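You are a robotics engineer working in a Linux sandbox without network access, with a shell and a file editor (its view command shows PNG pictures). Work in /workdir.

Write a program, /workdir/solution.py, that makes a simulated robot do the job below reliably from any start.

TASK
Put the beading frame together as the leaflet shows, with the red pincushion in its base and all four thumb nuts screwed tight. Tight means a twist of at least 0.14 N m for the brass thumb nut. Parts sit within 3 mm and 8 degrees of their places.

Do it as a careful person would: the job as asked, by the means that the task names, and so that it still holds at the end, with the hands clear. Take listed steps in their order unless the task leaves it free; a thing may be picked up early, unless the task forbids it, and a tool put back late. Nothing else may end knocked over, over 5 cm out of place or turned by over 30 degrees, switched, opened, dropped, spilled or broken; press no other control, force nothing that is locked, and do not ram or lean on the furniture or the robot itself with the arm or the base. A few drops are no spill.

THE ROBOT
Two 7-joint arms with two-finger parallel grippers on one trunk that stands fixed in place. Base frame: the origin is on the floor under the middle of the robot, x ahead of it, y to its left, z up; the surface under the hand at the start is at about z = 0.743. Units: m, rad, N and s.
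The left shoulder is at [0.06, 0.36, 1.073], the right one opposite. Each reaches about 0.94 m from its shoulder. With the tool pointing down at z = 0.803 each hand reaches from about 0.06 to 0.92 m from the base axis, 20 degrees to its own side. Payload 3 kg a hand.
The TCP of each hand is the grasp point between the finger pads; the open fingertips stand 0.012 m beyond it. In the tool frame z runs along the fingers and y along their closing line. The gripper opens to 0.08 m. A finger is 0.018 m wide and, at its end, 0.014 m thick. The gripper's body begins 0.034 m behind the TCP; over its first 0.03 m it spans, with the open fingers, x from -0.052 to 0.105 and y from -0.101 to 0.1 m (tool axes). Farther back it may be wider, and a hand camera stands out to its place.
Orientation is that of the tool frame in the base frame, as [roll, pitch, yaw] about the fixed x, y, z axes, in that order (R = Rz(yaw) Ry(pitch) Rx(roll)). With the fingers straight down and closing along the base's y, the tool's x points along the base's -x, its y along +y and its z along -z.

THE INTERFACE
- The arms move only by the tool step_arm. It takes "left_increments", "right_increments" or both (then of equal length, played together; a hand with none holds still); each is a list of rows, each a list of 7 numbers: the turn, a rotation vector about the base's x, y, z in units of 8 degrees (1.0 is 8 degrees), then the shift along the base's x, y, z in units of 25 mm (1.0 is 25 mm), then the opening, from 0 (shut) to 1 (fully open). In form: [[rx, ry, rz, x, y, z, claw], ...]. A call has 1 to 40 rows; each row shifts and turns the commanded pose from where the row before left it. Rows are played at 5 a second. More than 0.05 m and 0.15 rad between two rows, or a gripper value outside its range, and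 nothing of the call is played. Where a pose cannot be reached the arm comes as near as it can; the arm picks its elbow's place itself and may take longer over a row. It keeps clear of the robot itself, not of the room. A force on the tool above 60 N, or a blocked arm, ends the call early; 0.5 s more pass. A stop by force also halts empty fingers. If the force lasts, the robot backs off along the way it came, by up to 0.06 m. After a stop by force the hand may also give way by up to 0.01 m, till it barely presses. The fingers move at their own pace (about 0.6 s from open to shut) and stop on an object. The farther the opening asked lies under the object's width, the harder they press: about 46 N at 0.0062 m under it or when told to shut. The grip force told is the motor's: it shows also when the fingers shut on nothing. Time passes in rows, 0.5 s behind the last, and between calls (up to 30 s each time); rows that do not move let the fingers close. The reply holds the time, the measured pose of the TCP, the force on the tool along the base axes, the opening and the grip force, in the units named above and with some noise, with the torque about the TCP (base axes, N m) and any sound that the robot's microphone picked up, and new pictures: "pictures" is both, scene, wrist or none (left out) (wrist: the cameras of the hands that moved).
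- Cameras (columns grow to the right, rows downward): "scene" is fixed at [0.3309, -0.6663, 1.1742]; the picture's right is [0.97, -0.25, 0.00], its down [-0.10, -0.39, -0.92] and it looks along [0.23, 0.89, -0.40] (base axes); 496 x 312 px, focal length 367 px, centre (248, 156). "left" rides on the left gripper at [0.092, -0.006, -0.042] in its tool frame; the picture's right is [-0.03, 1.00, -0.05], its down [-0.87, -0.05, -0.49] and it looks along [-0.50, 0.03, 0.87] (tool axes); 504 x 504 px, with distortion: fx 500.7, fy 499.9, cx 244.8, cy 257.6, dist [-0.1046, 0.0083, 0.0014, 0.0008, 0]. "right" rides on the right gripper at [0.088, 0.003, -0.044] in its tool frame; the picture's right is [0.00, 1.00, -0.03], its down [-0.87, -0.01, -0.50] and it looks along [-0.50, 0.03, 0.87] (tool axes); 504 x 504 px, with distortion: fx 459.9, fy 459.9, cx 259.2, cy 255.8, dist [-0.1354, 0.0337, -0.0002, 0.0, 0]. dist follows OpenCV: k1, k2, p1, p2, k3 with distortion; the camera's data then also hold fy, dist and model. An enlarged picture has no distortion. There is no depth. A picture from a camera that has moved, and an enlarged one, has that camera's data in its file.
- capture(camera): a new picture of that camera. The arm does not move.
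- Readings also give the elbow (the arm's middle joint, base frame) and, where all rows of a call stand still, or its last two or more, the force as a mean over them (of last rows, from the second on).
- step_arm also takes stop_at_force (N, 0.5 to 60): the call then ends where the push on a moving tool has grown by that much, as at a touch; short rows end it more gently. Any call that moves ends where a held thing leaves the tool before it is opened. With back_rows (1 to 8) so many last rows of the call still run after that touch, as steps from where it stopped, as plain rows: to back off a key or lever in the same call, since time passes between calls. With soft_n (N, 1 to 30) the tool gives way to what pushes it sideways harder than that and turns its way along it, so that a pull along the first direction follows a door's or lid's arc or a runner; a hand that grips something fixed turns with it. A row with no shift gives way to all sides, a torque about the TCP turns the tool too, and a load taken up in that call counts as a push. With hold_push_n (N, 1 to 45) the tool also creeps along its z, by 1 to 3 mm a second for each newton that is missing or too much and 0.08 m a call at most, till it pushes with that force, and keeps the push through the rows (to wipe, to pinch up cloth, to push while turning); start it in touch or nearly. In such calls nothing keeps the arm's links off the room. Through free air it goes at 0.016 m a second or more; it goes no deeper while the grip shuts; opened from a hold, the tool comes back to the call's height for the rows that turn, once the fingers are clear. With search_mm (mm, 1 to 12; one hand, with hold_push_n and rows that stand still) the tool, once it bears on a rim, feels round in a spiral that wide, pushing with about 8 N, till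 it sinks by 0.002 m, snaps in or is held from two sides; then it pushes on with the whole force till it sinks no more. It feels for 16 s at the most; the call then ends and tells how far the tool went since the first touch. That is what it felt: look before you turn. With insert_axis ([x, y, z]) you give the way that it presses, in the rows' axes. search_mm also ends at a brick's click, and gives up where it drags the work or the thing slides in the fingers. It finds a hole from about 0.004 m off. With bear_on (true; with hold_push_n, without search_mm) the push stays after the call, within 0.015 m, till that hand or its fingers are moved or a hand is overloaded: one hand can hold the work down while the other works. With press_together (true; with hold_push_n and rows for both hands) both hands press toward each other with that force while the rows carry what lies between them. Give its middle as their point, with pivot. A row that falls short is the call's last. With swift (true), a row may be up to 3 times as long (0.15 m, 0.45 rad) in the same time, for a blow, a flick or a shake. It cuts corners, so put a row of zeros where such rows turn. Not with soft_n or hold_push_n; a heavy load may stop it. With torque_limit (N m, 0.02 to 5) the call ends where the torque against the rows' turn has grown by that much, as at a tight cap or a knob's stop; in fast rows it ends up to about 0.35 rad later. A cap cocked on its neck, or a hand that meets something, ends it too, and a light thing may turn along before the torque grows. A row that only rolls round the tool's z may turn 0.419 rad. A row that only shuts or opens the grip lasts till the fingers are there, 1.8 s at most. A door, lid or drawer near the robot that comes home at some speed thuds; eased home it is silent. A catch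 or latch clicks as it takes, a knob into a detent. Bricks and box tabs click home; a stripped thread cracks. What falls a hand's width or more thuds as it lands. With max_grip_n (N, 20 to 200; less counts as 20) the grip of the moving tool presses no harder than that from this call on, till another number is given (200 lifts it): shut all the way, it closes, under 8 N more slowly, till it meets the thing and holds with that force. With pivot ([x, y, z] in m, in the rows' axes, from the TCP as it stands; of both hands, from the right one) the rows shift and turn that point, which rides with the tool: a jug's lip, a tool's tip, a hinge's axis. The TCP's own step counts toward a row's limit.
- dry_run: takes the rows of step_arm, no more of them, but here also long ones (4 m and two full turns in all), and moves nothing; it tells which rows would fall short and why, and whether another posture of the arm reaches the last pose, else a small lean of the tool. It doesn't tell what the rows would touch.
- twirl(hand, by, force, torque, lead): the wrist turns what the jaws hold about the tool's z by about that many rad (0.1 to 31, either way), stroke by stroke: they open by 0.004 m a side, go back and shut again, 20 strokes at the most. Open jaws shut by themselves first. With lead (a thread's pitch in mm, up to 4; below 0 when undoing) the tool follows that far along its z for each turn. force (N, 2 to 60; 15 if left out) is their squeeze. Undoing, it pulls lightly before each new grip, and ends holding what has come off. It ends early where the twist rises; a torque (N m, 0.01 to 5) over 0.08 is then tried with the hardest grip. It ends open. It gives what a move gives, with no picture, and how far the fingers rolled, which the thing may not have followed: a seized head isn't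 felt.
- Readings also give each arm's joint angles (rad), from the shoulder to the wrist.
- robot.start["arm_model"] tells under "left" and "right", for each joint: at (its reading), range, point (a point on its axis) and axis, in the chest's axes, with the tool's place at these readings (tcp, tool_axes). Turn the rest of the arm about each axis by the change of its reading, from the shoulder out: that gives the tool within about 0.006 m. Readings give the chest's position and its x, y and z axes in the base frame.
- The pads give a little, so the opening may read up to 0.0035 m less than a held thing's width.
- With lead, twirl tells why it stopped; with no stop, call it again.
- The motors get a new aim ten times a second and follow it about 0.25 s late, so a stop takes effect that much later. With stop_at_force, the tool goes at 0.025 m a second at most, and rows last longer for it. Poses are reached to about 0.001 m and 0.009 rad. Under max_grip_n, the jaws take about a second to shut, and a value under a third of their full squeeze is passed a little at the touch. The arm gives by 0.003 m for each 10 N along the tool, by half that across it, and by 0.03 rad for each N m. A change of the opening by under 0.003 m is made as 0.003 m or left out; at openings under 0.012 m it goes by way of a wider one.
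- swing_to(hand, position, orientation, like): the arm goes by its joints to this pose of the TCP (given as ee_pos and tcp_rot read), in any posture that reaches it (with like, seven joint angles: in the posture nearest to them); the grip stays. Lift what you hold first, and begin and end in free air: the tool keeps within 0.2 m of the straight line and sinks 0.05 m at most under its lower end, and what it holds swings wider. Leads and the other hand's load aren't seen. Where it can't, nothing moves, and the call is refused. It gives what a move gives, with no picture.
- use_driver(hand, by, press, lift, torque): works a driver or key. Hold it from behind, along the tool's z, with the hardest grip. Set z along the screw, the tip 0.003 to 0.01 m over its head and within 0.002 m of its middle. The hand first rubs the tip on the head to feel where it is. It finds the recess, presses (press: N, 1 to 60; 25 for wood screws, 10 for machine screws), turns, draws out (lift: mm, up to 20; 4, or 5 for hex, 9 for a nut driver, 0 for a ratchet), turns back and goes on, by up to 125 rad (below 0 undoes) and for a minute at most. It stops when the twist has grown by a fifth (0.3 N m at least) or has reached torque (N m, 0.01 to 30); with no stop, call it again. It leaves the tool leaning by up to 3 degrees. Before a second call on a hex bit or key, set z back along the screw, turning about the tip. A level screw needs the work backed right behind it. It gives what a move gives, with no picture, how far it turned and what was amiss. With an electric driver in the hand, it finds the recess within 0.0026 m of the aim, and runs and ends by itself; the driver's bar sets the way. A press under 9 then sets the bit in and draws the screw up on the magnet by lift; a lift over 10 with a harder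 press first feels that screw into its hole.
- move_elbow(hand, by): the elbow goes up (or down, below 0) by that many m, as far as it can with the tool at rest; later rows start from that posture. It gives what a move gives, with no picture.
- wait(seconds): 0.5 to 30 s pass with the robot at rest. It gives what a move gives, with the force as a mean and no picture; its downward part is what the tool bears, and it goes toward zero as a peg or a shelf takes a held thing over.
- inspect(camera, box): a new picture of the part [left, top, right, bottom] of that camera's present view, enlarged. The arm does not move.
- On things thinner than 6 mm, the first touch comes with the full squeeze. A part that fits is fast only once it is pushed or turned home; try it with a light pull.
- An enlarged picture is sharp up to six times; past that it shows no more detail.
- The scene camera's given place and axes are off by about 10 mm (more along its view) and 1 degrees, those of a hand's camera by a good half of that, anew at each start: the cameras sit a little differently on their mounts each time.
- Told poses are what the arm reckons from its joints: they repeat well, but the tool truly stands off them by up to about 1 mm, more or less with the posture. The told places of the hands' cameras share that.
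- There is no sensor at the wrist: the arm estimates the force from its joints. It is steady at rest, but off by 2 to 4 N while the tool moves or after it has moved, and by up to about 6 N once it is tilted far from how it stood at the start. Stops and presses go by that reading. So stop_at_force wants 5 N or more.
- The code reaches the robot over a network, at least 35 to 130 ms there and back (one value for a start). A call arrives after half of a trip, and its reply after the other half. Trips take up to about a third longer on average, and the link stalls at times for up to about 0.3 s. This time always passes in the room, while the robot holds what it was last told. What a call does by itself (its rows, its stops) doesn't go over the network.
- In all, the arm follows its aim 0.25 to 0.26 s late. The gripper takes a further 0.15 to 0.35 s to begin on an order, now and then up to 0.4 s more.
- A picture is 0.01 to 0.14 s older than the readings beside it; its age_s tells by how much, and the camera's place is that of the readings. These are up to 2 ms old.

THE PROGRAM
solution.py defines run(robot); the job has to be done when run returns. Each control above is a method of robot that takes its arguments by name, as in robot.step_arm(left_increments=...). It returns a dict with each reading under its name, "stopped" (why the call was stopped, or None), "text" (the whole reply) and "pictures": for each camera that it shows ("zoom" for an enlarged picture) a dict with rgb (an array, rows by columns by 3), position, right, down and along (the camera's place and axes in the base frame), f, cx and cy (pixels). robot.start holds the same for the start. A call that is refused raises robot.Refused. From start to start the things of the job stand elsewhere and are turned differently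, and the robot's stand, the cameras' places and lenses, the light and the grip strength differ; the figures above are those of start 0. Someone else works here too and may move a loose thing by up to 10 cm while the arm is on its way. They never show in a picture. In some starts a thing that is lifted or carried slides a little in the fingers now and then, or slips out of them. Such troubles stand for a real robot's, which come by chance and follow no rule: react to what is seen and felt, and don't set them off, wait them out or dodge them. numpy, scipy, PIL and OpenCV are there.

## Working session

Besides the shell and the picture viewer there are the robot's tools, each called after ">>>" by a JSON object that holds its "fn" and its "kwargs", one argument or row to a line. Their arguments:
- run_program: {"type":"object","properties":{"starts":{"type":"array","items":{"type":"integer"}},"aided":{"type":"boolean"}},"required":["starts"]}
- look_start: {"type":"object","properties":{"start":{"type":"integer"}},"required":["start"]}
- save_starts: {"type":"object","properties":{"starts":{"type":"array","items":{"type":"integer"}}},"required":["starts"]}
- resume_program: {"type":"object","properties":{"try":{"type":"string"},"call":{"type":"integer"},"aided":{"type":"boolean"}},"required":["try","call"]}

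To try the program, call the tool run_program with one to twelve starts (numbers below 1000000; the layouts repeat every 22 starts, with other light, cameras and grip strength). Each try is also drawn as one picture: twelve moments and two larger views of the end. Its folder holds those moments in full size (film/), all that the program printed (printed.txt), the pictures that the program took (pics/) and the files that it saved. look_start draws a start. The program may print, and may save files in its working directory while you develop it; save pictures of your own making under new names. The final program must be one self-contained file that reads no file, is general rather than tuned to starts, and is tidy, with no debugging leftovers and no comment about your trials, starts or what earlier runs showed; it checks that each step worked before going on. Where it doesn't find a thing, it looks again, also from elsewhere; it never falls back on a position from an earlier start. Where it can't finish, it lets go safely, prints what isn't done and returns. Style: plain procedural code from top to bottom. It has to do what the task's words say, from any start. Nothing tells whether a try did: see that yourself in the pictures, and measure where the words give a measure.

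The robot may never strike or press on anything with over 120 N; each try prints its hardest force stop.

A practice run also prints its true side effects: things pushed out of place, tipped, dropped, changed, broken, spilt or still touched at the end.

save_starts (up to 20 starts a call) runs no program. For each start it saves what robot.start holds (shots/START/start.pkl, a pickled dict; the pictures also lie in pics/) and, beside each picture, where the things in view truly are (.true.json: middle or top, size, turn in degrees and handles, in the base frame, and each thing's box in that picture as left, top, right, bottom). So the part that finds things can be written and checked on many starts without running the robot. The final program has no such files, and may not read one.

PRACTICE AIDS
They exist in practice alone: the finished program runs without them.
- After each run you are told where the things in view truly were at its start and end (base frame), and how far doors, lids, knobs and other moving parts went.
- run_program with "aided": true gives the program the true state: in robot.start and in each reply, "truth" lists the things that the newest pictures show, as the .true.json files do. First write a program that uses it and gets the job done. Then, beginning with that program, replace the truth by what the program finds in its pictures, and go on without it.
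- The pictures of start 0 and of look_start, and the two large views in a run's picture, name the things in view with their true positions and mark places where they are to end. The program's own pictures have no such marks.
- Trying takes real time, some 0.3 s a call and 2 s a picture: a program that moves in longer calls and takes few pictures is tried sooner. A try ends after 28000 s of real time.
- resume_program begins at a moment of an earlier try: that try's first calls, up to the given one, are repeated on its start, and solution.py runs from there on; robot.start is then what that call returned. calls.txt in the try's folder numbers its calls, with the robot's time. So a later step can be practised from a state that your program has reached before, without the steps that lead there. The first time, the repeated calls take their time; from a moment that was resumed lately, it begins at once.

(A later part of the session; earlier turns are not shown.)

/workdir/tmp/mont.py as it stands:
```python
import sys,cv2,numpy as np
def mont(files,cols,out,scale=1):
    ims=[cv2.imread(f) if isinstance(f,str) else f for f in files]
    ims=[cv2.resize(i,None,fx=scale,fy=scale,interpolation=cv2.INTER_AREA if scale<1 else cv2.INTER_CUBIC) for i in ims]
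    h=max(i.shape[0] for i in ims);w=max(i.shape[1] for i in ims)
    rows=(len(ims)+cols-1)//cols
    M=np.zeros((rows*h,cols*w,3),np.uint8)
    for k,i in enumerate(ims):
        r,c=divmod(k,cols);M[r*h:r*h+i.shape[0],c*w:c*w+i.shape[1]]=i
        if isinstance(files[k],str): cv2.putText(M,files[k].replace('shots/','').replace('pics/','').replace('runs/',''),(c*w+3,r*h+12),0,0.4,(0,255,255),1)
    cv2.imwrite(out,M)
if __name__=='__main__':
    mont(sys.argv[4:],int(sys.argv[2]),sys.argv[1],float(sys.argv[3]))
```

View /workdir/tmp/m1.png

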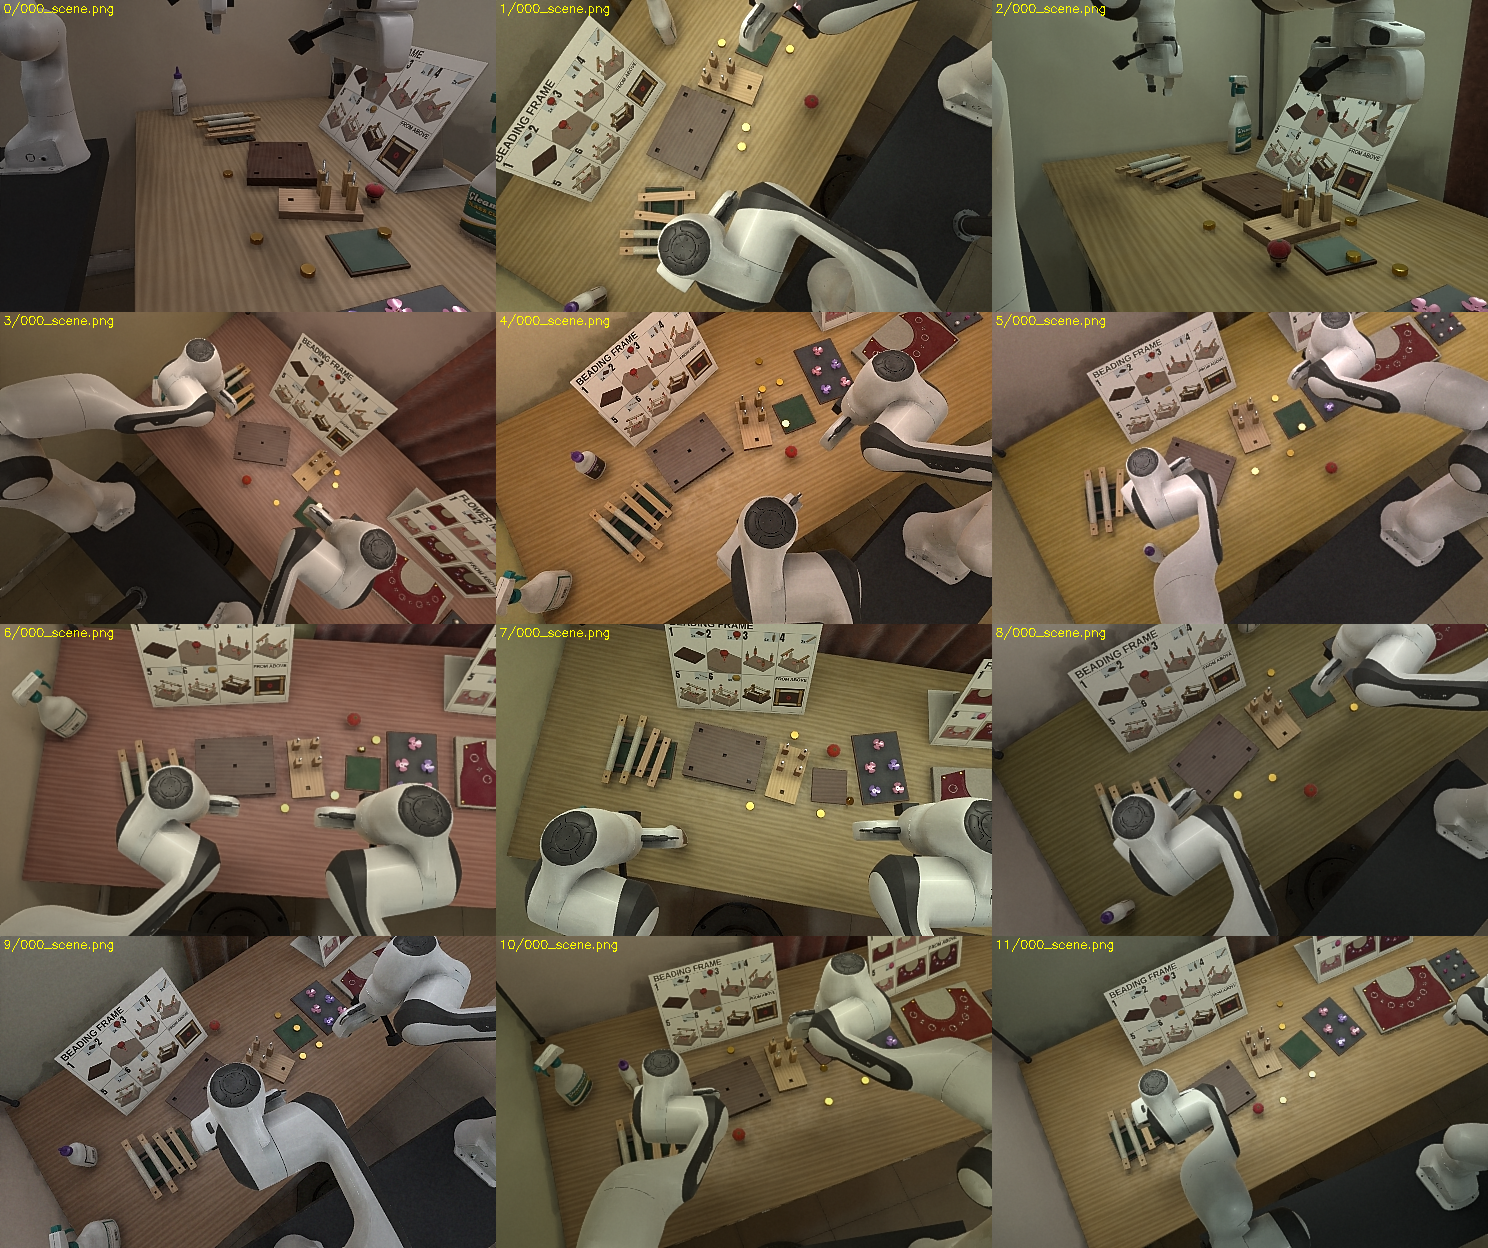

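View /workdir/tmp/m2.png

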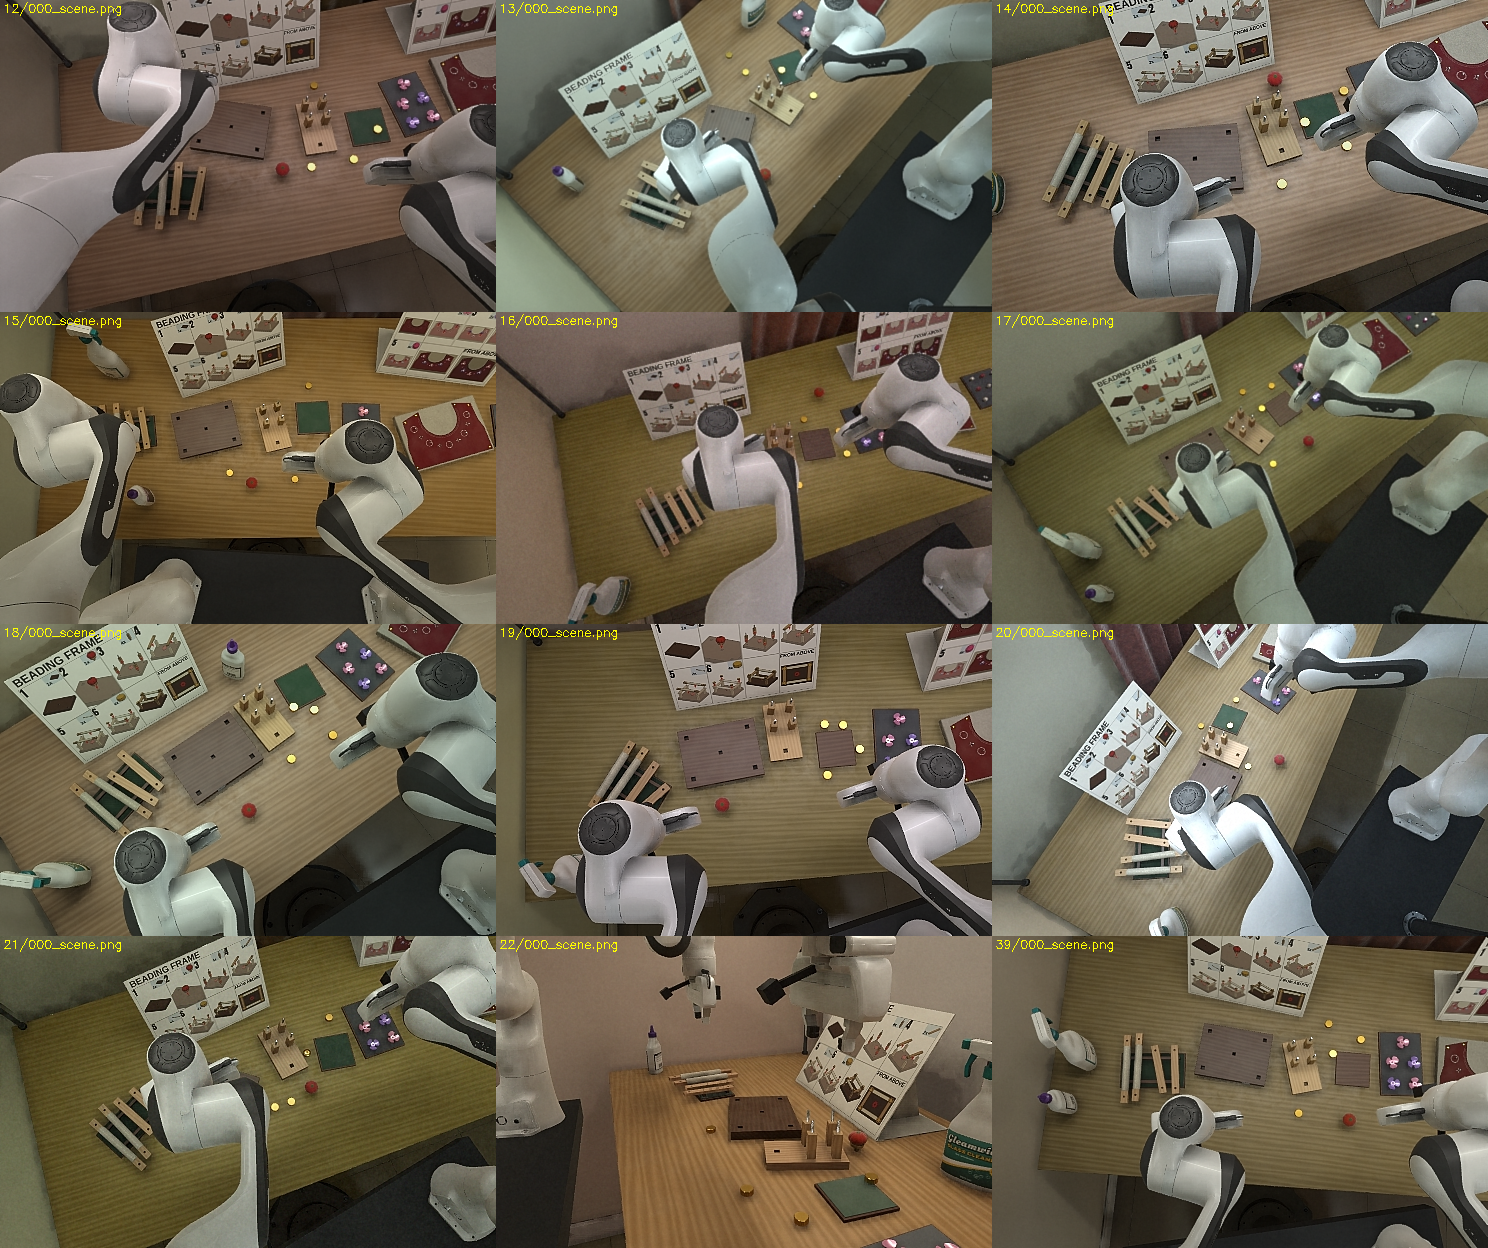

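```bash
cd /workdir; cat > tmp/tab.py <<'E'
import json,pickle,glob,os
import collections
D=collections.defaultdict(list)
for i in list(range(24))+[39]:
    s=pickle.load(open(f'shots/{i}/start.pkl','rb'))
    print(i,s['left_ee_pos'],s['right_ee_pos'],s['chest position'],[ (round(s['pictures'][c]['f']),s['pictures'][c]['rgb'].shape[:2]) for c in ('scene','left','right')],s['pictures']['scene']['position'].round(2))
    f=f'shots/{i}/pics/000_scene.true.json'
    if not os.path.exists(f): continue
    T=json.load(open(f))['things']
    for t in T: D[t['name']].append((i,t))
for n,L in D.items():
    print(n,len(L))
    if n in('frame leg',): L=L[::4]
    if n in('side slat','taped roller'): L=L[::3]
    if n=='brass thumb nut':
        print(' '.join(f"{i}:{t['centre']}{'' if t['tilt']==0 else 't%d'%t['tilt']}" for i,t in L).replace(', ',','));print(set(tuple(t['size']) for i,t in L));continue
    for i,t in L: print('  ',i,*t['centre'],'|',*t['size'],'|',t['yaw'],t['tilt'],*t['foot_top_z'],{k:v for k,v in t.items() if k not in('name','centre','size','yaw','tilt','foot_top_z','box')} or '')
E
python3 tmp/tab.py
```

```text
0 [0.4816, 0.2818, 1.0838] [0.6335, -0.1447, 1.0306] [0.0001, -0.0001, 1.073] [(367, (312, 496)), (501, (504, 504)), (460, (504, 504))] [ 0.33 -0.67  1.17]
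1 [0.4032, 0.425, 1.0371] [0.562, -0.0273, 1.065] [0.0001, 0.0, 1.073] [(351, (312, 496)), (433, (504, 504)), (462, (504, 504))] [0.35 0.36 1.79]
2 [0.51, 0.1877, 0.9986] [0.5951, -0.3591, 0.9982] [0.0, -0.0002, 1.073] [(429, (312, 496)), (465, (504, 504)), (482, (504, 504))] [ 0.09 -0.79  1.1 ]
3 [0.6255, 0.268, 0.9997] [0.5411, -0.2986, 1.0914] [0.0001, -0.0002, 1.0731] [(244, (312, 496)), (483, (504, 504)), (463, (504, 504))] [ 0.45 -0.09  1.81]
4 [0.4089, 0.0355, 1.0631] [0.4505, -0.3232, 0.9921] [0.0, 0.0001, 1.073] [(340, (312, 496)), (457, (504, 504)), (461, (504, 504))] [0.4  0.11 1.81]
5 [0.5645, 0.2177, 1.0239] [0.5783, -0.3451, 1.0332] [0.0, -0.0001, 1.0729] [(429, (312, 496)), (405, (504, 504)), (439, (504, 504))] [0.23 0.22 2.2 ]
6 [0.5063, 0.1239, 0.9908] [0.4944, -0.228, 1.0751] [0.0, 0.0001, 1.073] [(362, (312, 496)), (438, (504, 504)), (464, (504, 504))] [0.42 0.01 1.82]
7 [0.5636, 0.1832, 1.0532] [0.5773, -0.3556, 1.0612] [-0.0001, -0.0, 1.0729] [(330, (312, 496)), (432, (504, 504)), (500, (504, 504))] [ 0.56 -0.05  1.77]
8 [0.6053, 0.2726, 1.0109] [0.5819, -0.2958, 1.0055] [-0.0, -0.0, 1.073] [(366, (312, 496)), (394, (504, 504)), (474, (504, 504))] [0.45 0.19 1.85]
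9 [0.4165, 0.3295, 1.0886] [0.513, -0.0977, 1.0341] [-0.0001, -0.0001, 1.0731] [(295, (312, 496)), (467, (504, 504)), (386, (504, 504))] [0.28 0.38 1.75]
10 [0.4923, 0.2642, 1.0321] [0.6438, -0.1311, 1.07] [0.0002, -0.0001, 1.0731] [(429, (312, 496)), (428, (504, 504)), (448, (504, 504))] [0.08 0.17 2.05]
11 [0.4964, 0.4226, 1.0101] [0.438, -0.5428, 1.0212] [-0.0, -0.0002, 1.073] [(429, (312, 496)), (406, (504, 504)), (486, (504, 504))] [0.1  0.37 2.23]
12 [0.6452, 0.2458, 1.0581] [0.4627, -0.2403, 1.0486] [0.0, -0.0002, 1.0728] [(334, (312, 496)), (424, (504, 504)), (428, (504, 504))] [0.29 0.07 1.73]
13 [0.5666, 0.1597, 1.006] [0.5265, -0.333, 0.9774] [-0.0, -0.0, 1.0729] [(429, (312, 496)), (507, (504, 504)), (471, (504, 504))] [0.25 0.33 2.09]
14 [0.4964, 0.191, 1.0195] [0.5188, -0.2007, 0.9912] [-0.0, -0.0001, 1.073] [(421, (312, 496)), (455, (504, 504)), (488, (504, 504))] [0.35 0.15 1.8 ]
15 [0.4566, 0.4834, 1.079] [0.4081, -0.0428, 1.0854] [0.0001, -0.0, 1.073] [(302, (312, 496)), (436, (504, 504)), (399, (504, 504))] [0.3  0.13 1.81]
16 [0.6179, 0.152, 1.0901] [0.5379, -0.2199, 1.0785] [-0.0, -0.0, 1.073] [(310, (312, 496)), (464, (504, 504)), (407, (504, 504))] [0.39 0.23 1.84]
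17 [0.5518, 0.1665, 1.1006] [0.5237, -0.2733, 1.0716] [0.0002, 0.0001, 1.073] [(398, (312, 496)), (411, (504, 504)), (485, (504, 504))] [0.31 0.29 2.14]
18 [0.4911, 0.2548, 0.9825] [0.4807, -0.1918, 1.0651] [-0.0001, 0.0, 1.073] [(363, (312, 496)), (435, (504, 504)), (412, (504, 504))] [0.43 0.15 1.76]
19 [0.5703, 0.1945, 1.0641] [0.5165, -0.2951, 1.0056] [-0.0, 0.0001, 1.0729] [(361, (312, 496)), (421, (504, 504)), (490, (504, 504))] [0.5  0.03 1.82]
20 [0.5525, 0.2087, 1.0199] [0.6326, -0.2584, 1.0944] [-0.0001, 0.0001, 1.0732] [(288, (312, 496)), (444, (504, 504)), (472, (504, 504))] [0.38 0.27 1.82]
21 [0.5897, 0.1872, 1.0825] [0.5652, -0.3079, 1.0913] [-0.0, -0.0001, 1.0729] [(353, (312, 496)), (434, (504, 504)), (414, (504, 504))] [0.39 0.19 1.82]
22 [0.5187, 0.347, 0.992] [0.5797, -0.2084, 1.0435] [0.0002, 0.0, 1.0732] [(376, (312, 496)), (414, (504, 504)), (436, (504, 504))] [ 0.28 -0.65  1.15]
23 [0.3866, 0.4009, 1.0009] [0.485, 0.008, 1.0846] [-0.0, -0.0001, 1.0731] [(330, (312, 496)), (475, (504, 504)), (422, (504, 504))] [0.31 0.5  1.75]
39 [0.4936, 0.165, 1.0028] [0.4535, -0.3162, 1.0759] [-0.0001, 0.0001, 1.0729] [(340, (312, 496)), (439, (504, 504)), (415, (504, 504))] [0.45 0.07 1.83]
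red pincushion 23
   0 0.76 -0.07 0.766 | 0.04 0.04 0.045 | 88.0 0 0.743 0.788 
   1 0.405 -0.039 0.76 | 0.043 0.043 0.048 | -99.0 0 0.736 0.784 
   2 0.514 -0.284 0.757 | 0.043 0.043 0.048 | 91.0 0 0.733 0.781 
   3 0.507 0.005 0.763 | 0.042 0.042 0.047 | 114.0 0 0.739 0.786 
   4 0.529 -0.247 0.771 | 0.04 0.04 0.045 | 80.0 0 0.749 0.794 
   5 0.347 -0.283 0.771 | 0.042 0.042 0.047 | -64.0 0 0.747 0.794 
   6 0.839 -0.294 0.758 | 0.043 0.043 0.048 | -132.0 0 0.734 0.781 
   7 0.832 -0.317 0.76 | 0.042 0.042 0.047 | 168.0 0 0.736 0.783 
   8 0.425 -0.082 0.771 | 0.041 0.041 0.046 | -92.0 0 0.748 0.794 
   9 0.871 0.199 0.77 | 0.041 0.041 0.046 | 5.0 0 0.747 0.792 
   10 0.51 0.117 0.759 | 0.042 0.042 0.047 | -63.0 0 0.736 0.783 
   11 0.477 0.146 0.767 | 0.041 0.041 0.045 | 154.0 0 0.745 0.79 
   12 0.574 -0.011 0.759 | 0.042 0.042 0.047 | -75.0 0 0.736 0.783 
   13 0.459 -0.021 0.755 | 0.04 0.04 0.045 | 97.0 0 0.733 0.778 
   14 0.796 -0.172 0.757 | 0.042 0.042 0.047 | 61.0 0 0.734 0.78 
   15 0.398 0.117 0.76 | 0.04 0.04 0.044 | 44.0 0 0.738 0.782 
   16 0.82 -0.358 0.765 | 0.041 0.041 0.046 | -165.0 0 0.742 0.788 
   18 0.517 0.063 0.761 | 0.041 0.041 0.046 | 173.0 0 0.738 0.784 
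   19 0.609 0.058 0.772 | 0.042 0.042 0.047 | -71.0 0 0.749 0.796 
   20 0.549 -0.186 0.771 | 0.043 0.043 0.048 | 36.0 0 0.747 0.795 
   21 0.531 -0.137 0.762 | 0.041 0.041 0.046 | 78.0 0 0.739 0.786 
   22 0.76 -0.07 0.766 | 0.04 0.04 0.045 | 88.0 0 0.743 0.788 
   23 0.405 -0.039 0.76 | 0.043 0.043 0.048 | -99.0 0 0.736 0.784 
frame leg 92
   0 0.702 -0.054 0.796 | 0.019 0.019 0.097 | 71.0 0 0.748 0.845 
   1 0.702 0.084 0.793 | 0.02 0.02 0.104 | 3.0 0 0.741 0.845 
   2 0.697 -0.159 0.79 | 0.02 0.02 0.103 | 87.0 0 0.738 0.841 
   3 0.811 -0.155 0.795 | 0.02 0.02 0.102 | 86.0 0 0.744 0.846 
   4 0.75 -0.247 0.802 | 0.019 0.019 0.097 | 56.0 0 0.753 0.851 
   5 0.712 -0.149 0.803 | 0.02 0.02 0.102 | 153.0 0 0.752 0.854 
   6 0.737 -0.12 0.79 | 0.02 0.02 0.103 | 99.0 0 0.739 0.842 
   7 0.832 -0.167 0.792 | 0.019 0.019 0.101 | -105.0 0 0.741 0.842 
   8 0.728 -0.152 0.802 | 0.019 0.019 0.099 | 83.0 0 0.753 0.852 
   9 0.687 0.154 0.801 | 0.019 0.019 0.099 | 33.0 0 0.751 0.851 
   10 0.796 -0.039 0.792 | 0.02 0.02 0.101 | -72.0 0 0.741 0.842 
   11 0.735 0.076 0.799 | 0.019 0.019 0.098 | 84.0 0 0.75 0.848 
   12 0.774 -0.09 0.791 | 0.019 0.019 0.101 | -1.0 0 0.741 0.842 
   13 0.655 -0.22 0.786 | 0.019 0.019 0.097 | 2.0 0 0.737 0.834 
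   14 0.735 -0.088 0.789 | 0.02 0.02 0.101 | -17.0 0 0.738 0.84 
   15 0.653 0.093 0.791 | 0.019 0.019 0.096 | -61.0 0 0.742 0.839 
   16 0.763 -0.108 0.797 | 0.019 0.019 0.1 | 66.0 0 0.747 0.847 
   18 0.784 -0.081 0.793 | 0.019 0.019 0.1 | 104.0 0 0.743 0.843 
   19 0.837 -0.164 0.805 | 0.02 0.02 0.102 | -22.0 0 0.754 0.856 
   20 0.81 -0.046 0.804 | 0.02 0.02 0.104 | -86.0 0 0.752 0.856 
   21 0.749 -0.101 0.794 | 0.019 0.019 0.1 | 88.0 0 0.744 0.844 
   22 0.702 -0.054 0.796 | 0.019 0.019 0.097 | 71.0 0 0.748 0.845 
   23 0.702 0.084 0.793 | 0.02 0.02 0.104 | 3.0 0 0.741 0.845 
side slat 46
   0 0.535 0.36 0.767 | 0.022 0.155 0.009 | 92.0 0 0.762 0.771 
   1 0.557 0.492 0.761 | 0.024 0.165 0.01 | 118.0 0 0.756 0.766 
   3 0.733 0.264 0.764 | 0.024 0.163 0.01 | 86.0 0 0.759 0.769 
   4 0.718 0.211 0.775 | 0.022 0.155 0.009 | 95.0 0 0.77 0.779 
   6 0.619 0.226 0.76 | 0.024 0.165 0.01 | -71.0 0 0.755 0.765 
   7 0.829 0.261 0.761 | 0.023 0.162 0.01 | -109.0 0 0.756 0.766 
   9 0.523 0.505 0.771 | 0.023 0.158 0.01 | -84.0 0 0.766 0.776 
   10 0.527 0.373 0.762 | 0.023 0.162 0.01 | -89.0 0 0.757 0.767 
   12 0.509 0.242 0.762 | 0.023 0.161 0.01 | 80.0 0 0.757 0.767 
   13 0.692 0.227 0.759 | 0.022 0.155 0.009 | 101.0 0 0.754 0.763 
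   15 0.572 0.505 0.764 | 0.022 0.154 0.009 | 105.0 0 0.759 0.768 
   16 0.67 0.333 0.768 | 0.023 0.159 0.01 | 92.0 0 0.763 0.773 
   19 0.678 0.268 0.775 | 0.023 0.162 0.01 | 25.0 0 0.77 0.78 
   20 0.734 0.363 0.771 | 0.024 0.166 0.01 | 120.0 0 0.766 0.776 
   22 0.535 0.36 0.767 | 0.022 0.155 0.009 | 92.0 0 0.762 0.771 
   23 0.557 0.492 0.761 | 0.024 0.165 0.01 | 118.0 0 0.756 0.766 
taped roller 46
   0 0.552 0.452 0.772 | 0.214 0.021 0.021 | -174.0 0 0.762 0.783 
   1 0.507 0.564 0.767 | 0.229 0.022 0.022 | 37.0 0 0.756 0.778 
   3 0.777 0.37 0.77 | 0.226 0.022 0.022 | 172.0 0 0.759 0.781 
   4 0.709 0.306 0.78 | 0.215 0.021 0.021 | 5.0 0 0.77 0.791 
   6 0.603 0.323 0.766 | 0.229 0.022 0.022 | 16.0 0 0.755 0.777 
   7 0.841 0.365 0.767 | 0.224 0.022 0.022 | 168.0 0 0.756 0.778 
   9 0.518 0.591 0.777 | 0.219 0.021 0.021 | -173.0 0 0.767 0.788 
   10 0.502 0.467 0.768 | 0.224 0.022 0.022 | 8.0 0 0.757 0.779 
   12 0.515 0.346 0.768 | 0.223 0.022 0.022 | 179.0 0 0.757 0.779 
   13 0.642 0.305 0.764 | 0.214 0.021 0.021 | -159.0 0 0.754 0.775 
   15 0.548 0.591 0.77 | 0.213 0.021 0.021 | -170.0 0 0.759 0.78 
   16 0.668 0.427 0.774 | 0.221 0.021 0.021 | 2.0 0 0.763 0.785 
   19 0.765 0.311 0.781 | 0.225 0.022 0.022 | 130.0 0 0.77 0.792 
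   20 0.651 0.433 0.777 | 0.23 0.022 0.022 | 42.0 0 0.766 0.788 
   22 0.552 0.452 0.772 | 0.214 0.021 0.021 | -174.0 0 0.762 0.783 
   23 0.507 0.564 0.767 | 0.229 0.022 0.022 | 37.0 0 0.756 0.778 
brass thumb nut 92
0:[0.48,0.132,0.75] 0:[0.535,-0.239,0.75] 0:[0.478,-0.137,0.75] 0:[0.706,-0.192,0.759] 1:[0.497,0.189,0.743] 1:[0.557,-0.152,0.743] 1:[0.744,-0.045,0.743] 1:[0.522,0.134,0.743] 2:[0.492,-0.082,0.74] 2:[0.671,-0.418,0.74] 2:[0.626,-0.354,0.75] 2:[0.758,-0.231,0.74] 3:[0.761,-0.291,0.746] 3:[0.809,-0.259,0.746] 3:[0.526,-0.156,0.746] 3:[0.642,-0.298,0.756] 4:[0.753,-0.346,0.755] 4:[0.837,-0.414,0.755] 4:[0.609,-0.307,0.766] 4:[0.73,-0.407,0.755] 5:[0.502,-0.073,0.754] 5:[0.673,-0.302,0.754] 5:[0.526,-0.304,0.764] 5:[0.478,-0.213,0.754] 6:[0.55,-0.104,0.741] 6:[0.75,-0.325,0.746]t90 6:[0.786,-0.371,0.741] 6:[0.601,-0.251,0.741] 7:[0.662,-0.058,0.743] 7:[0.678,-0.366,0.747]t37 7:[0.889,-0.201,0.743] 7:[0.639,-0.274,0.743] 8:[0.573,0.078,0.755] 8:[0.534,-0.035,0.755] 8:[0.778,-0.284,0.755] 8:[0.508,-0.384,0.755] 9:[0.607,-0.024,0.753] 9:[0.712,-0.065,0.763] 9:[0.615,-0.102,0.753] 9:[0.801,-0.037,0.753] 10:[0.826,0.099,0.743] 10:[0.643,-0.329,0.743] 10:[0.587,-0.191,0.743] 10:[0.71,-0.202,0.748]t46 11:[0.526,-0.092,0.751] 11:[0.747,-0.071,0.751] 11:[0.84,-0.104,0.751] 11:[0.476,0.048,0.751] 12:[0.585,-0.102,0.743] 12:[0.606,-0.233,0.743] 12:[0.867,-0.133,0.743] 12:[0.699,-0.316,0.753] 13:[0.518,-0.357,0.739] 13:[0.757,-0.272,0.739] 13:[0.848,-0.287,0.739] 13:[0.662,-0.358,0.75] 14:[0.552,-0.267,0.74] 14:[0.696,-0.337,0.74] 14:[0.528,-0.065,0.74] 14:[0.654,-0.193,0.75] 15:[0.431,0.196,0.744] 15:[0.768,-0.072,0.744] 15:[0.582,-0.156,0.75]t90 15:[0.421,-0.032,0.744] 16:[0.546,-0.089,0.749] 16:[0.65,-0.339,0.749] 16:[0.559,-0.311,0.749] 16:[0.758,-0.251,0.749] 18:[0.676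,-0.258,0.745] 18:[0.712,-0.207,0.754] 18:[0.582,-0.262,0.745] 18:[0.584,-0.12,0.745] 19:[0.734,-0.365,0.756] 19:[0.602,-0.268,0.756] 19:[0.647,-0.388,0.756] 19:[0.753,-0.312,0.756] 20:[0.867,-0.307,0.754] 20:[0.802,-0.188,0.763] 20:[0.901,-0.114,0.754] 20:[0.632,-0.095,0.754] 21:[0.713,-0.323,0.746] 21:[0.641,-0.193,0.746]t180 21:[0.534,-0.009,0.746] 21:[0.525,-0.063,0.746] 22:[0.48,0.132,0.75] 22:[0.535,-0.239,0.75] 22:[0.478,-0.137,0.75] 22:[0.706,-0.192,0.759] 23:[0.497,0.189,0.743] 23:[0.557,-0.152,0.743] 23:[0.744,-0.045,0.743] 23:[0.522,0.134,0.743]
{(0.025, 0.025, 0.013), (0.026, 0.026, 0.014), (0.024, 0.024, 0.013), (0.025, 0.025, 0.014)}
leg block 10
   0 0.636 -0.059 0.753 | 0.093 0.168 0.019 | -109.0 0 0.743 0.762 
   1 0.646 0.042 0.746 | 0.1 0.179 0.02 | -76.0 0 0.736 0.756 
   4 0.685 -0.235 0.758 | 0.093 0.168 0.019 | -124.0 0 0.749 0.767 
   6 0.678 -0.158 0.744 | 0.099 0.179 0.02 | -81.0 0 0.734 0.754 
   8 0.663 -0.17 0.758 | 0.096 0.172 0.019 | -97.0 0 0.748 0.767 
   10 0.736 -0.074 0.746 | 0.098 0.176 0.02 | -83.0 0 0.736 0.756 
   13 0.598 -0.252 0.742 | 0.093 0.168 0.019 | -85.0 0 0.733 0.751 
   14 0.669 -0.109 0.743 | 0.098 0.176 0.02 | -96.0 0 0.734 0.753 
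   15 0.603 0.05 0.747 | 0.093 0.167 0.019 | -73.0 0 0.738 0.756 
   23 0.646 0.042 0.746 | 0.1 0.179 0.02 | -76.0 0 0.736 0.756 
nut board 12
   0 0.655 -0.215 0.748 | 0.108 0.108 0.01 | -93.0 0 0.743 0.753 
   1 0.647 -0.111 0.742 | 0.115 0.115 0.01 | -80.0 0 0.736 0.747 
   2 0.623 -0.312 0.738 | 0.108 0.108 0.01 | -101.0 0 0.733 0.743 
   4 0.617 -0.359 0.754 | 0.113 0.113 0.01 | -112.0 0 0.749 0.759 
   5 0.568 -0.309 0.752 | 0.116 0.116 0.009 | -100.0 0 0.747 0.757 
   8 0.63 -0.322 0.753 | 0.114 0.114 0.01 | -104.0 0 0.748 0.758 
   9 0.703 -0.056 0.751 | 0.121 0.121 0.009 | -83.0 0 0.747 0.756 
   13 0.649 -0.392 0.738 | 0.12 0.12 0.01 | -117.0 0 0.733 0.743 
   14 0.661 -0.244 0.738 | 0.114 0.114 0.009 | -99.0 0 0.734 0.743 
   16 0.648 -0.237 0.747 | 0.119 0.119 0.01 | -111.0 180 0.742 0.752 
   19 0.671 -0.32 0.754 | 0.112 0.112 0.01 | -103.0 180 0.749 0.759 
   22 0.655 -0.215 0.748 | 0.108 0.108 0.01 | -93.0 0 0.743 0.753 
spray bottle 6
   0 0.895 -0.238 0.878 | 0.111 0.058 0.27 | -68.0 0 0.743 1.013 
   3 0.499 0.448 0.874 | 0.111 0.058 0.27 | -137.0 0 0.739 1.009 
   7 0.59 0.308 0.871 | 0.111 0.058 0.27 | -145.0 0 0.736 1.006 
   12 0.566 -0.424 0.871 | 0.111 0.058 0.27 | -16.0 0 0.736 1.006 
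   18 0.615 0.556 0.873 | 0.111 0.058 0.27 | 52.0 0 0.738 1.008 
   20 0.461 0.495 0.882 | 0.111 0.058 0.27 | -23.0 0 0.747 1.017 
bar board 14
   1 0.553 0.503 0.746 | 0.205 0.115 0.019 | -53.0 0 0.736 0.756 
   2 0.568 0.29 0.743 | 0.201 0.112 0.019 | -73.0 0 0.733 0.752 
   3 0.764 0.34 0.749 | 0.203 0.116 0.02 | -102.0 0 0.739 0.759 
   6 0.595 0.294 0.744 | 0.199 0.112 0.021 | -71.0 0 0.734 0.755 
   8 0.761 0.316 0.758 | 0.213 0.113 0.021 | -111.0 0 0.748 0.769 
   10 0.512 0.395 0.747 | 0.194 0.129 0.021 | -82.0 0 0.736 0.757 
   11 0.552 0.559 0.755 | 0.2 0.126 0.02 | -82.0 0 0.745 0.764 
   12 0.526 0.329 0.747 | 0.206 0.121 0.021 | -93.0 0 0.736 0.757 
   13 0.673 0.251 0.743 | 0.187 0.123 0.021 | -72.0 0 0.733 0.754 
   15 0.553 0.566 0.749 | 0.194 0.114 0.021 | -80.0 0 0.738 0.759 
   18 0.745 0.335 0.748 | 0.205 0.115 0.021 | -71.0 0 0.738 0.759 
   20 0.705 0.374 0.756 | 0.213 0.126 0.019 | -48.0 0 0.747 0.766 
   22 0.549 0.433 0.753 | 0.192 0.111 0.019 | -86.0 0 0.743 0.762 
   23 0.553 0.503 0.746 | 0.205 0.115 0.019 | -53.0 0 0.736 0.756 
pink flower trim 6
   2 0.591 -0.513 0.752 | 0.039 0.037 0.007 | -20.0 0 0.749 0.756 
   5 0.599 -0.437 0.767 | 0.035 0.033 0.008 | -21.0 0 0.763 0.771 
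   9 0.689 -0.254 0.768 | 0.037 0.035 0.007 | -80.0 0 0.764 0.771 
   19 0.646 -0.473 0.77 | 0.037 0.035 0.007 | -34.0 0 0.766 0.773 
   21 0.623 -0.402 0.76 | 0.039 0.037 0.007 | -25.0 0 0.756 0.764 
   22 0.617 -0.357 0.765 | 0.036 0.034 0.007 | -14.0 0 0.761 0.768 
beading frame base 10
   3 0.676 0.071 0.752 | 0.236 0.177 0.026 | -55.0 0 0.739 0.765 
   6 0.663 0.056 0.747 | 0.238 0.179 0.026 | -82.0 0 0.734 0.76 
   10 0.673 0.131 0.749 | 0.234 0.176 0.025 | -75.0 0 0.736 0.761 
   11 0.585 0.258 0.757 | 0.227 0.17 0.025 | -77.0 0 0.745 0.769 
   12 0.72 0.143 0.749 | 0.233 0.175 0.025 | -100.0 0 0.736 0.761 
   16 0.751 0.091 0.755 | 0.23 0.173 0.025 | -116.0 0 0.742 0.767 
   18 0.7 0.071 0.75 | 0.23 0.173 0.025 | -85.0 0 0.738 0.763 
   20 0.683 0.089 0.76 | 0.24 0.18 0.026 | -76.0 0 0.747 0.773 
   21 0.663 0.13 0.752 | 0.231 0.173 0.025 | -136.0 0 0.739 0.764 
   23 0.648 0.241 0.749 | 0.239 0.179 0.026 | -79.0 0 0.736 0.762 
purple flower trim 6
   4 0.602 -0.494 0.768 | 0.035 0.033 0.007 | -76.0 0 0.765 0.772 
   7 0.709 -0.438 0.758 | 0.035 0.033 0.007 | -47.0 0 0.755 0.762 
   9 0.677 -0.183 0.768 | 0.037 0.035 0.007 | -43.0 0 0.764 0.771 
   16 0.562 -0.395 0.763 | 0.037 0.035 0.008 | -66.0 0 0.759 0.766 
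   19 0.582 -0.453 0.77 | 0.037 0.035 0.007 | -71.0 0 0.766 0.773 
   21 0.56 -0.392 0.76 | 0.039 0.037 0.007 | -62.0 0 0.756 0.764 
glue bottle 4
   5 0.477 0.357 0.835 | 0.066 0.042 0.175 | -172.0 0 0.747 0.922 
   7 0.569 0.159 0.824 | 0.066 0.042 0.175 | 32.0 0 0.736 0.911 
   14 0.51 0.332 0.821 | 0.066 0.042 0.175 | 97.0 0 0.734 0.909 
   15 0.334 0.477 0.825 | 0.066 0.042 0.175 | 38.0 0 0.738 0.913 
wine red dress neckline 1
   11 0.687 -0.565 0.761 | 0.329 0.224 0.032 | -89.0 0 0.745 0.776 
```

```bash
cd /workdir; cat > solution.py <<'E'
import numpy as np, cv2, pickle, json
from scipy.spatial.transform import Rotation as Rot
def run(robot):
    st=robot.start
    print(json.dumps(st.get('truth'))[:3000])
    print(st.keys())
    def go(hand,p,R,g=1.0):
        nonlocal st
        p0=np.array(st[hand+'_ee_pos']);R0=Rot.from_euler('xyz',st[hand+'_tcp_rot'])
        rv=(R*R0.inv()).as_rotvec();d=np.array(p)-p0
        n=int(max(1,np.ceil(np.linalg.norm(d)/0.04),np.ceil(np.linalg.norm(rv)/0.13)))
        rows=[list(np.degrees(rv)/8/n)+list(d/0.025/n)+[g]]*n
        st=robot.step_arm(**{hand+'_increments':rows})
        print(st['text'])
    down=Rot.from_euler('xyz',[np.pi,0,np.pi])
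    go('right',[0.5,-0.35,1.05],down)
    go('left',[0.6,0.15,1.0],Rot.from_euler('y',-25,degrees=True)*down)
    r=robot.capture(camera='left');print(r.keys(),r['text'])
    for b in ([0,0,504,504],[0,100,252,352],[252,100,504,352]):
        r=robot.inspect(camera='left',box=b);print(r['text'],{k:(v if k!='rgb' else v.shape) for k,v in r['pictures']['zoom'].items()})
    go('left',[0.66,0.15,0.95],down)
    r=robot.capture(camera='left');print(json.dumps(r['truth']))
E
```

```text
(no output)
```

>>> {"fn": "run_program", "kwargs": {
  "starts": [0],
  "aided": true
}}

```text
start 0: the program ran to its end; ended at 5 s after 8 calls; force stops 0; side effects: none; picture: runs/004_start0/film.png
truly, at the start (base frame, m): red pincushion middle [0.76, -0.07, 0.766], turned 88.0 degrees; frame leg middle [0.702, -0.054, 0.796], turned 71.0 degrees; frame leg middle [0.685, -0.103, 0.796], turned 157.0 degrees; frame leg middle [0.652, -0.037, 0.796], turned 174.0 degrees; frame leg middle [0.635, -0.086, 0.796], turned 71.0 degrees; side slat middle [0.535, 0.36, 0.767], turned 92.0 degrees; taped roller middle [0.552, 0.452, 0.772], turned -174.0 degrees; side slat middle [0.551, 0.411, 0.767], turned 95.0 degrees; taped roller middle [0.544, 0.505, 0.772], turned 4.0 degrees; brass thumb nut middle [0.48, 0.132, 0.75], turned -179.0 degrees; brass thumb nut middle [0.535, -0.239, 0.75], turned 47.0 degrees; brass thumb nut middle [0.478, -0.137, 0.75], turned -8.0 degrees; brass thumb nut middle [0.706, -0.192, 0.759], turned 176.0 degrees; leg block middle [0.636, -0.059, 0.753], turned -109.0 degrees; nut board middle [0.655, -0.215, 0.748], turned -93.0 degrees; spray bottle middle [0.895, -0.238, 0.878], turned -68.0 degrees
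truly, at the end (base frame, m): red pincushion middle [0.76, -0.07, 0.766], turned 88.0 degrees; frame leg middle [0.702, -0.054, 0.796], turned 71.0 degrees; frame leg middle [0.685, -0.103, 0.796], turned 157.0 degrees; frame leg middle [0.652, -0.037, 0.796], turned 174.0 degrees; frame leg middle [0.635, -0.086, 0.796], turned 71.0 degrees; side slat middle [0.535, 0.36, 0.767], turned 92.0 degrees; taped roller middle [0.552, 0.452, 0.772], turned -174.0 degrees; side slat middle [0.551, 0.411, 0.767], turned 95.0 degrees; taped roller middle [0.544, 0.505, 0.772], turned 4.0 degrees; brass thumb nut middle [0.48, 0.132, 0.75], turned -179.0 degrees; brass thumb nut middle [0.535, -0.239, 0.75], turned 47.0 degrees; brass thumb nut middle [0.478, -0.137, 0.75], turned -8.0 degrees; brass thumb nut middle [0.706, -0.192, 0.759], turned 176.0 degrees; beading frame base middle [0.624, 0.155, 0.755], turned -106.0 degrees; leg block middle [0.636, -0.059, 0.753], turned -109.0 degrees; purple flower trim middle [0.546, -0.36, 0.765], turned -51.0 degrees
 -0.369, 1.3991]
left joints allow a turn about the tool's z of: [4.538, -1.745]
chest position: [-0.0, -0.0001, 1.073]
chest axes: [[1.0, 0.0, 0.0001], [0.0, 1.0, 0.0], [-0.0001, 0.0, 1.0]]
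[{"name": "red pincushion", "centre": [0.76, -0.07, 0.766], "size": [0.04, 0.04, 0.045], "yaw": 88.0, "tilt": 0, "foot_top_z": [0.743, 0.788]}, {"name": "frame leg", "centre": [0.702, -0.054, 0.796], "size": [0.019, 0.019, 0.097], "yaw": 71.0, "tilt": 0, "foot_top_z": [0.748, 0.845]}, {"name": "frame leg", "centre": [0.685, -0.103, 0.796], "size": [0.019, 0.019, 0.097], "yaw": 157.0, "tilt": 0, "foot_top_z": [0.748, 0.845]}, {"name": "frame leg", "centre": [0.652, -0.037, 0.796], "size": [0.019, 0.019, 0.097], "yaw": 174.0, "tilt": 0, "foot_top_z": [0.748, 0.845]}, {"name": "frame leg", "centre": [0.635, -0.086, 0.796], "size": [0.019, 0.019, 0.097], "yaw": 71.0, "tilt": 0, "foot_top_z": [0.748, 0.845]}, {"name": "side slat", "centre": [0.535, 0.36, 0.767], "size": [0.022, 0.155, 0.009], "yaw": 92.0, "tilt": 0, "foot_top_z": [0.762, 0.771]}, {"name": "taped roller", "centre": [0.552, 0.452, 0.772], "size": [0.214, 0.021, 0.021], "yaw": -174.0, "tilt": 0, "foot_top_z": [0.762, 0.783]}, {"name": "side slat", "centre": [0.551, 0.411, 0.767], "size": [0.022, 0.155, 0.009], "yaw": 95.0, "tilt": 0, "foot_top_z": [0.762, 0.771]}, {"name": "taped roller", "centre": [0.544, 0.505, 0.772], "size": [0.214, 0.021, 0.021], "yaw": 4.0, "tilt": 0, "foot_top_z": [0.762, 0.783]}, {"name": "brass thumb nut", "centre": [0.48, 0.132, 0.75], "size": [0.024, 0.024, 0.013], "yaw": -179.0, "tilt": 0, "foot_top_z": [0.743, 0.756]}, {"name": "brass thumb nut", "centre": [0.535, -0.239, 0.75], "size": [0.024, 0.024, 0.013], "yaw": 47.0, "tilt": 0, "foot_top_z": [0.743, 0.756]}, {"name": "brass thumb nut", "centre": [0.478, -0.137, 0.75], "size": [0.024, 0.024, 0.013], "yaw": -8.0, "tilt": 0, "foot_top_z": [0.743, 0.756]}, {"name": "brass thumb nut", "centre": [0.706, -0.192, 0.759], "size": [0.024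, 0.024, 0.013], "yaw": 176.0, "tilt": 0, "foot_top_z": [0.753, 0.766]}, {"name": "beading frame base", "centre": [0.624, 0.155, 0.755], "size": [0.224, 0.168, 0.024], "yaw": -106.0, "tilt": 0, "foot_top_z": [0.743, 0.767]}, {"name": "leg block", "centre": [0.636, -0.059, 0.753], "size": [0.093, 0.168, 0.019], "yaw": -109.0, "tilt": 0, "foot_top_z": [0.743, 0.762]}, {"name": "leaflet", "centre": [0.941, 0.173, 0.886], "size": [0.454, 0.208, 0.287], "yaw": -93.0, "tilt": 0, "foot_top_z": [0.743, 1.03]}]
```

```bash
cd /workdir; ls -R runs/004_start0; cat runs/004_start0/calls.txt | cut -c1-200; cut -c1-400 runs/004_start0/printed.txt | sed -n 2,25p;  grep -n "position': " runs/004_start0/printed.txt | cut -c1-500; grep dict_keys runs/004_start0/printed.txt
```

```text
runs/004_start0:
calls.txt
film
film.png
pics
printed.txt
solution.py

runs/004_start0/film:
00_0s.png
01_0s.png
02_0s.png
03_5s.png
04_5s.png
05_5s.png
06_5s.png
07_5s.png
08_5s.png
09_5s.png
10_5s.png
11_5s.png

runs/004_start0/pics:
000_left.json
000_left.png
000_right.json
000_right.png
000_scene.json
000_scene.png
003_left.json
003_left.png
004_zoom.json
004_zoom.png
005_zoom.json
005_zoom.png
006_zoom.json
006_zoom.png
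009_left.json
009_left.png
1 2.0 s step_arm
2 3.7 s step_arm
3 3.8 s capture
4 3.8 s inspect
5 3.9 s inspect
6 4.0 s inspect
7 5.3 s step_arm
8 5.4 s capture
dict_keys(['stopped', 'text', 'clock', 'left_ee_pos', 'left_tcp_rot', 'left_wrist_force', 'left_torque', 'left_grip_width', 'left_grip_force', 'left_joint angles', 'left_elbow', 'right_ee_pos', 'right_tcp_rot', 'right_wrist_force', 'right_torque', 'right_grip_width', 'right_grip_force', 'right_joint angles', 'right_elbow', 'chest position', 'chest axes', 'truth', 'pictures', 'arm_model'])
clock: 2.0
left_ee_pos: [0.4818, 0.282, 1.0835]
left_tcp_rot: [-3.14, 0.0, 3.142]
left_wrist_force: [0.9, -0.5, -0.6]
left_torque: [0.11, 0.0, -0.06]
left_grip_width: 0.0801
left_grip_force: 0.1
left_joint angles: [0.07, -0.372, 0.105, 2.426, 0.044, 1.084, 0.147]
left_elbow: [0.0209, 0.354, 1.3971]
right_ee_pos: [0.4997, -0.3499, 1.0509]
right_tcp_rot: [3.14, 0.002, -3.14]
right_wrist_force: [1.2, -0.7, 1.5]
right_torque: [0.2, 0.33, -0.2]
right_grip_width: 0.0801
right_grip_force: 0.0
right_joint angles: [0.122, -0.304, -0.096, 2.452, -0.031, 0.988, 0.047]
right_elbow: [0.0451, -0.37, 1.3991]
right joints allow a turn about the tool's z of: [2.094, -4.363]
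chest position: [0.0003, -0.0, 1.073]
chest axes: [[1.0, -0.0001, -0.0002], [0.0001, 1.0, -0.0001], [0.0002, 0.0001, 1.0]]
clock: 3.7
left_ee_pos: [0.5997, 0.1492, 1.0004]
left_tcp_rot: [3.14, 0.436, 3.138]
44:0.94 times; it has an f, cx and cy of its own {'position': array([0.4984, 0.1427, 0.9998]), 'right': array([0.0089, 0.9979, 0.0641]), 'down': array([ 0.5769, -0.0574,  0.8147]), 'along': array([ 0.8168,  0.0298, -0.5763]), 'f': 470.5, 'cx': 244.7, 'cy': 258.8, 'age_s': 0.033, 'rgb': (504, 504, 3)}
45:1.92 times; it has an f, cx and cy of its own {'position': array([0.4985, 0.1427, 0.9997]), 'right': array([0.0091, 0.9979, 0.0642]), 'down': array([ 0.577 , -0.0576,  0.8147]), 'along': array([ 0.8167,  0.0297, -0.5764]), 'f': 962.7, 'cx': 490.0, 'cy': 316.5, 'age_s': 0.026, 'rgb': (504, 504, 3)}
46:1.92 times; it has an f, cx and cy of its own {'position': array([0.4985, 0.1427, 0.9997]), 'right': array([0.0092, 0.9979, 0.0642]), 'down': array([ 0.5771, -0.0576,  0.8146]), 'along': array([ 0.8167,  0.0296, -0.5764]), 'f': 960.5, 'cx': -14.0, 'cy': 316.6, 'age_s': 0.019, 'rgb': (504, 504, 3)}
dict_keys(['stopped', 'text', 'clock', 'left_ee_pos', 'left_tcp_rot', 'left_wrist_force', 'left_torque', 'left_grip_width', 'left_grip_force', 'left_joint angles', 'left_elbow', 'right_ee_pos', 'right_tcp_rot', 'right_wrist_force', 'right_torque', 'right_grip_width', 'right_grip_force', 'right_joint angles', 'right_elbow', 'chest position', 'chest axes', 'truth', 'pictures', 'arm_model'])
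dict_keys(['stopped', 'text', 'taken', 'truth', 'pictures']) taken
```

```bash
cd /workdir; p=runs/004_start0/pics; python3 tmp/mont.py tmp/m1.png 2 1.3 $p/003_left.png $p/005_zoom.png $p/006_zoom.png $p/009_left.png
```

```text
(no output)
```

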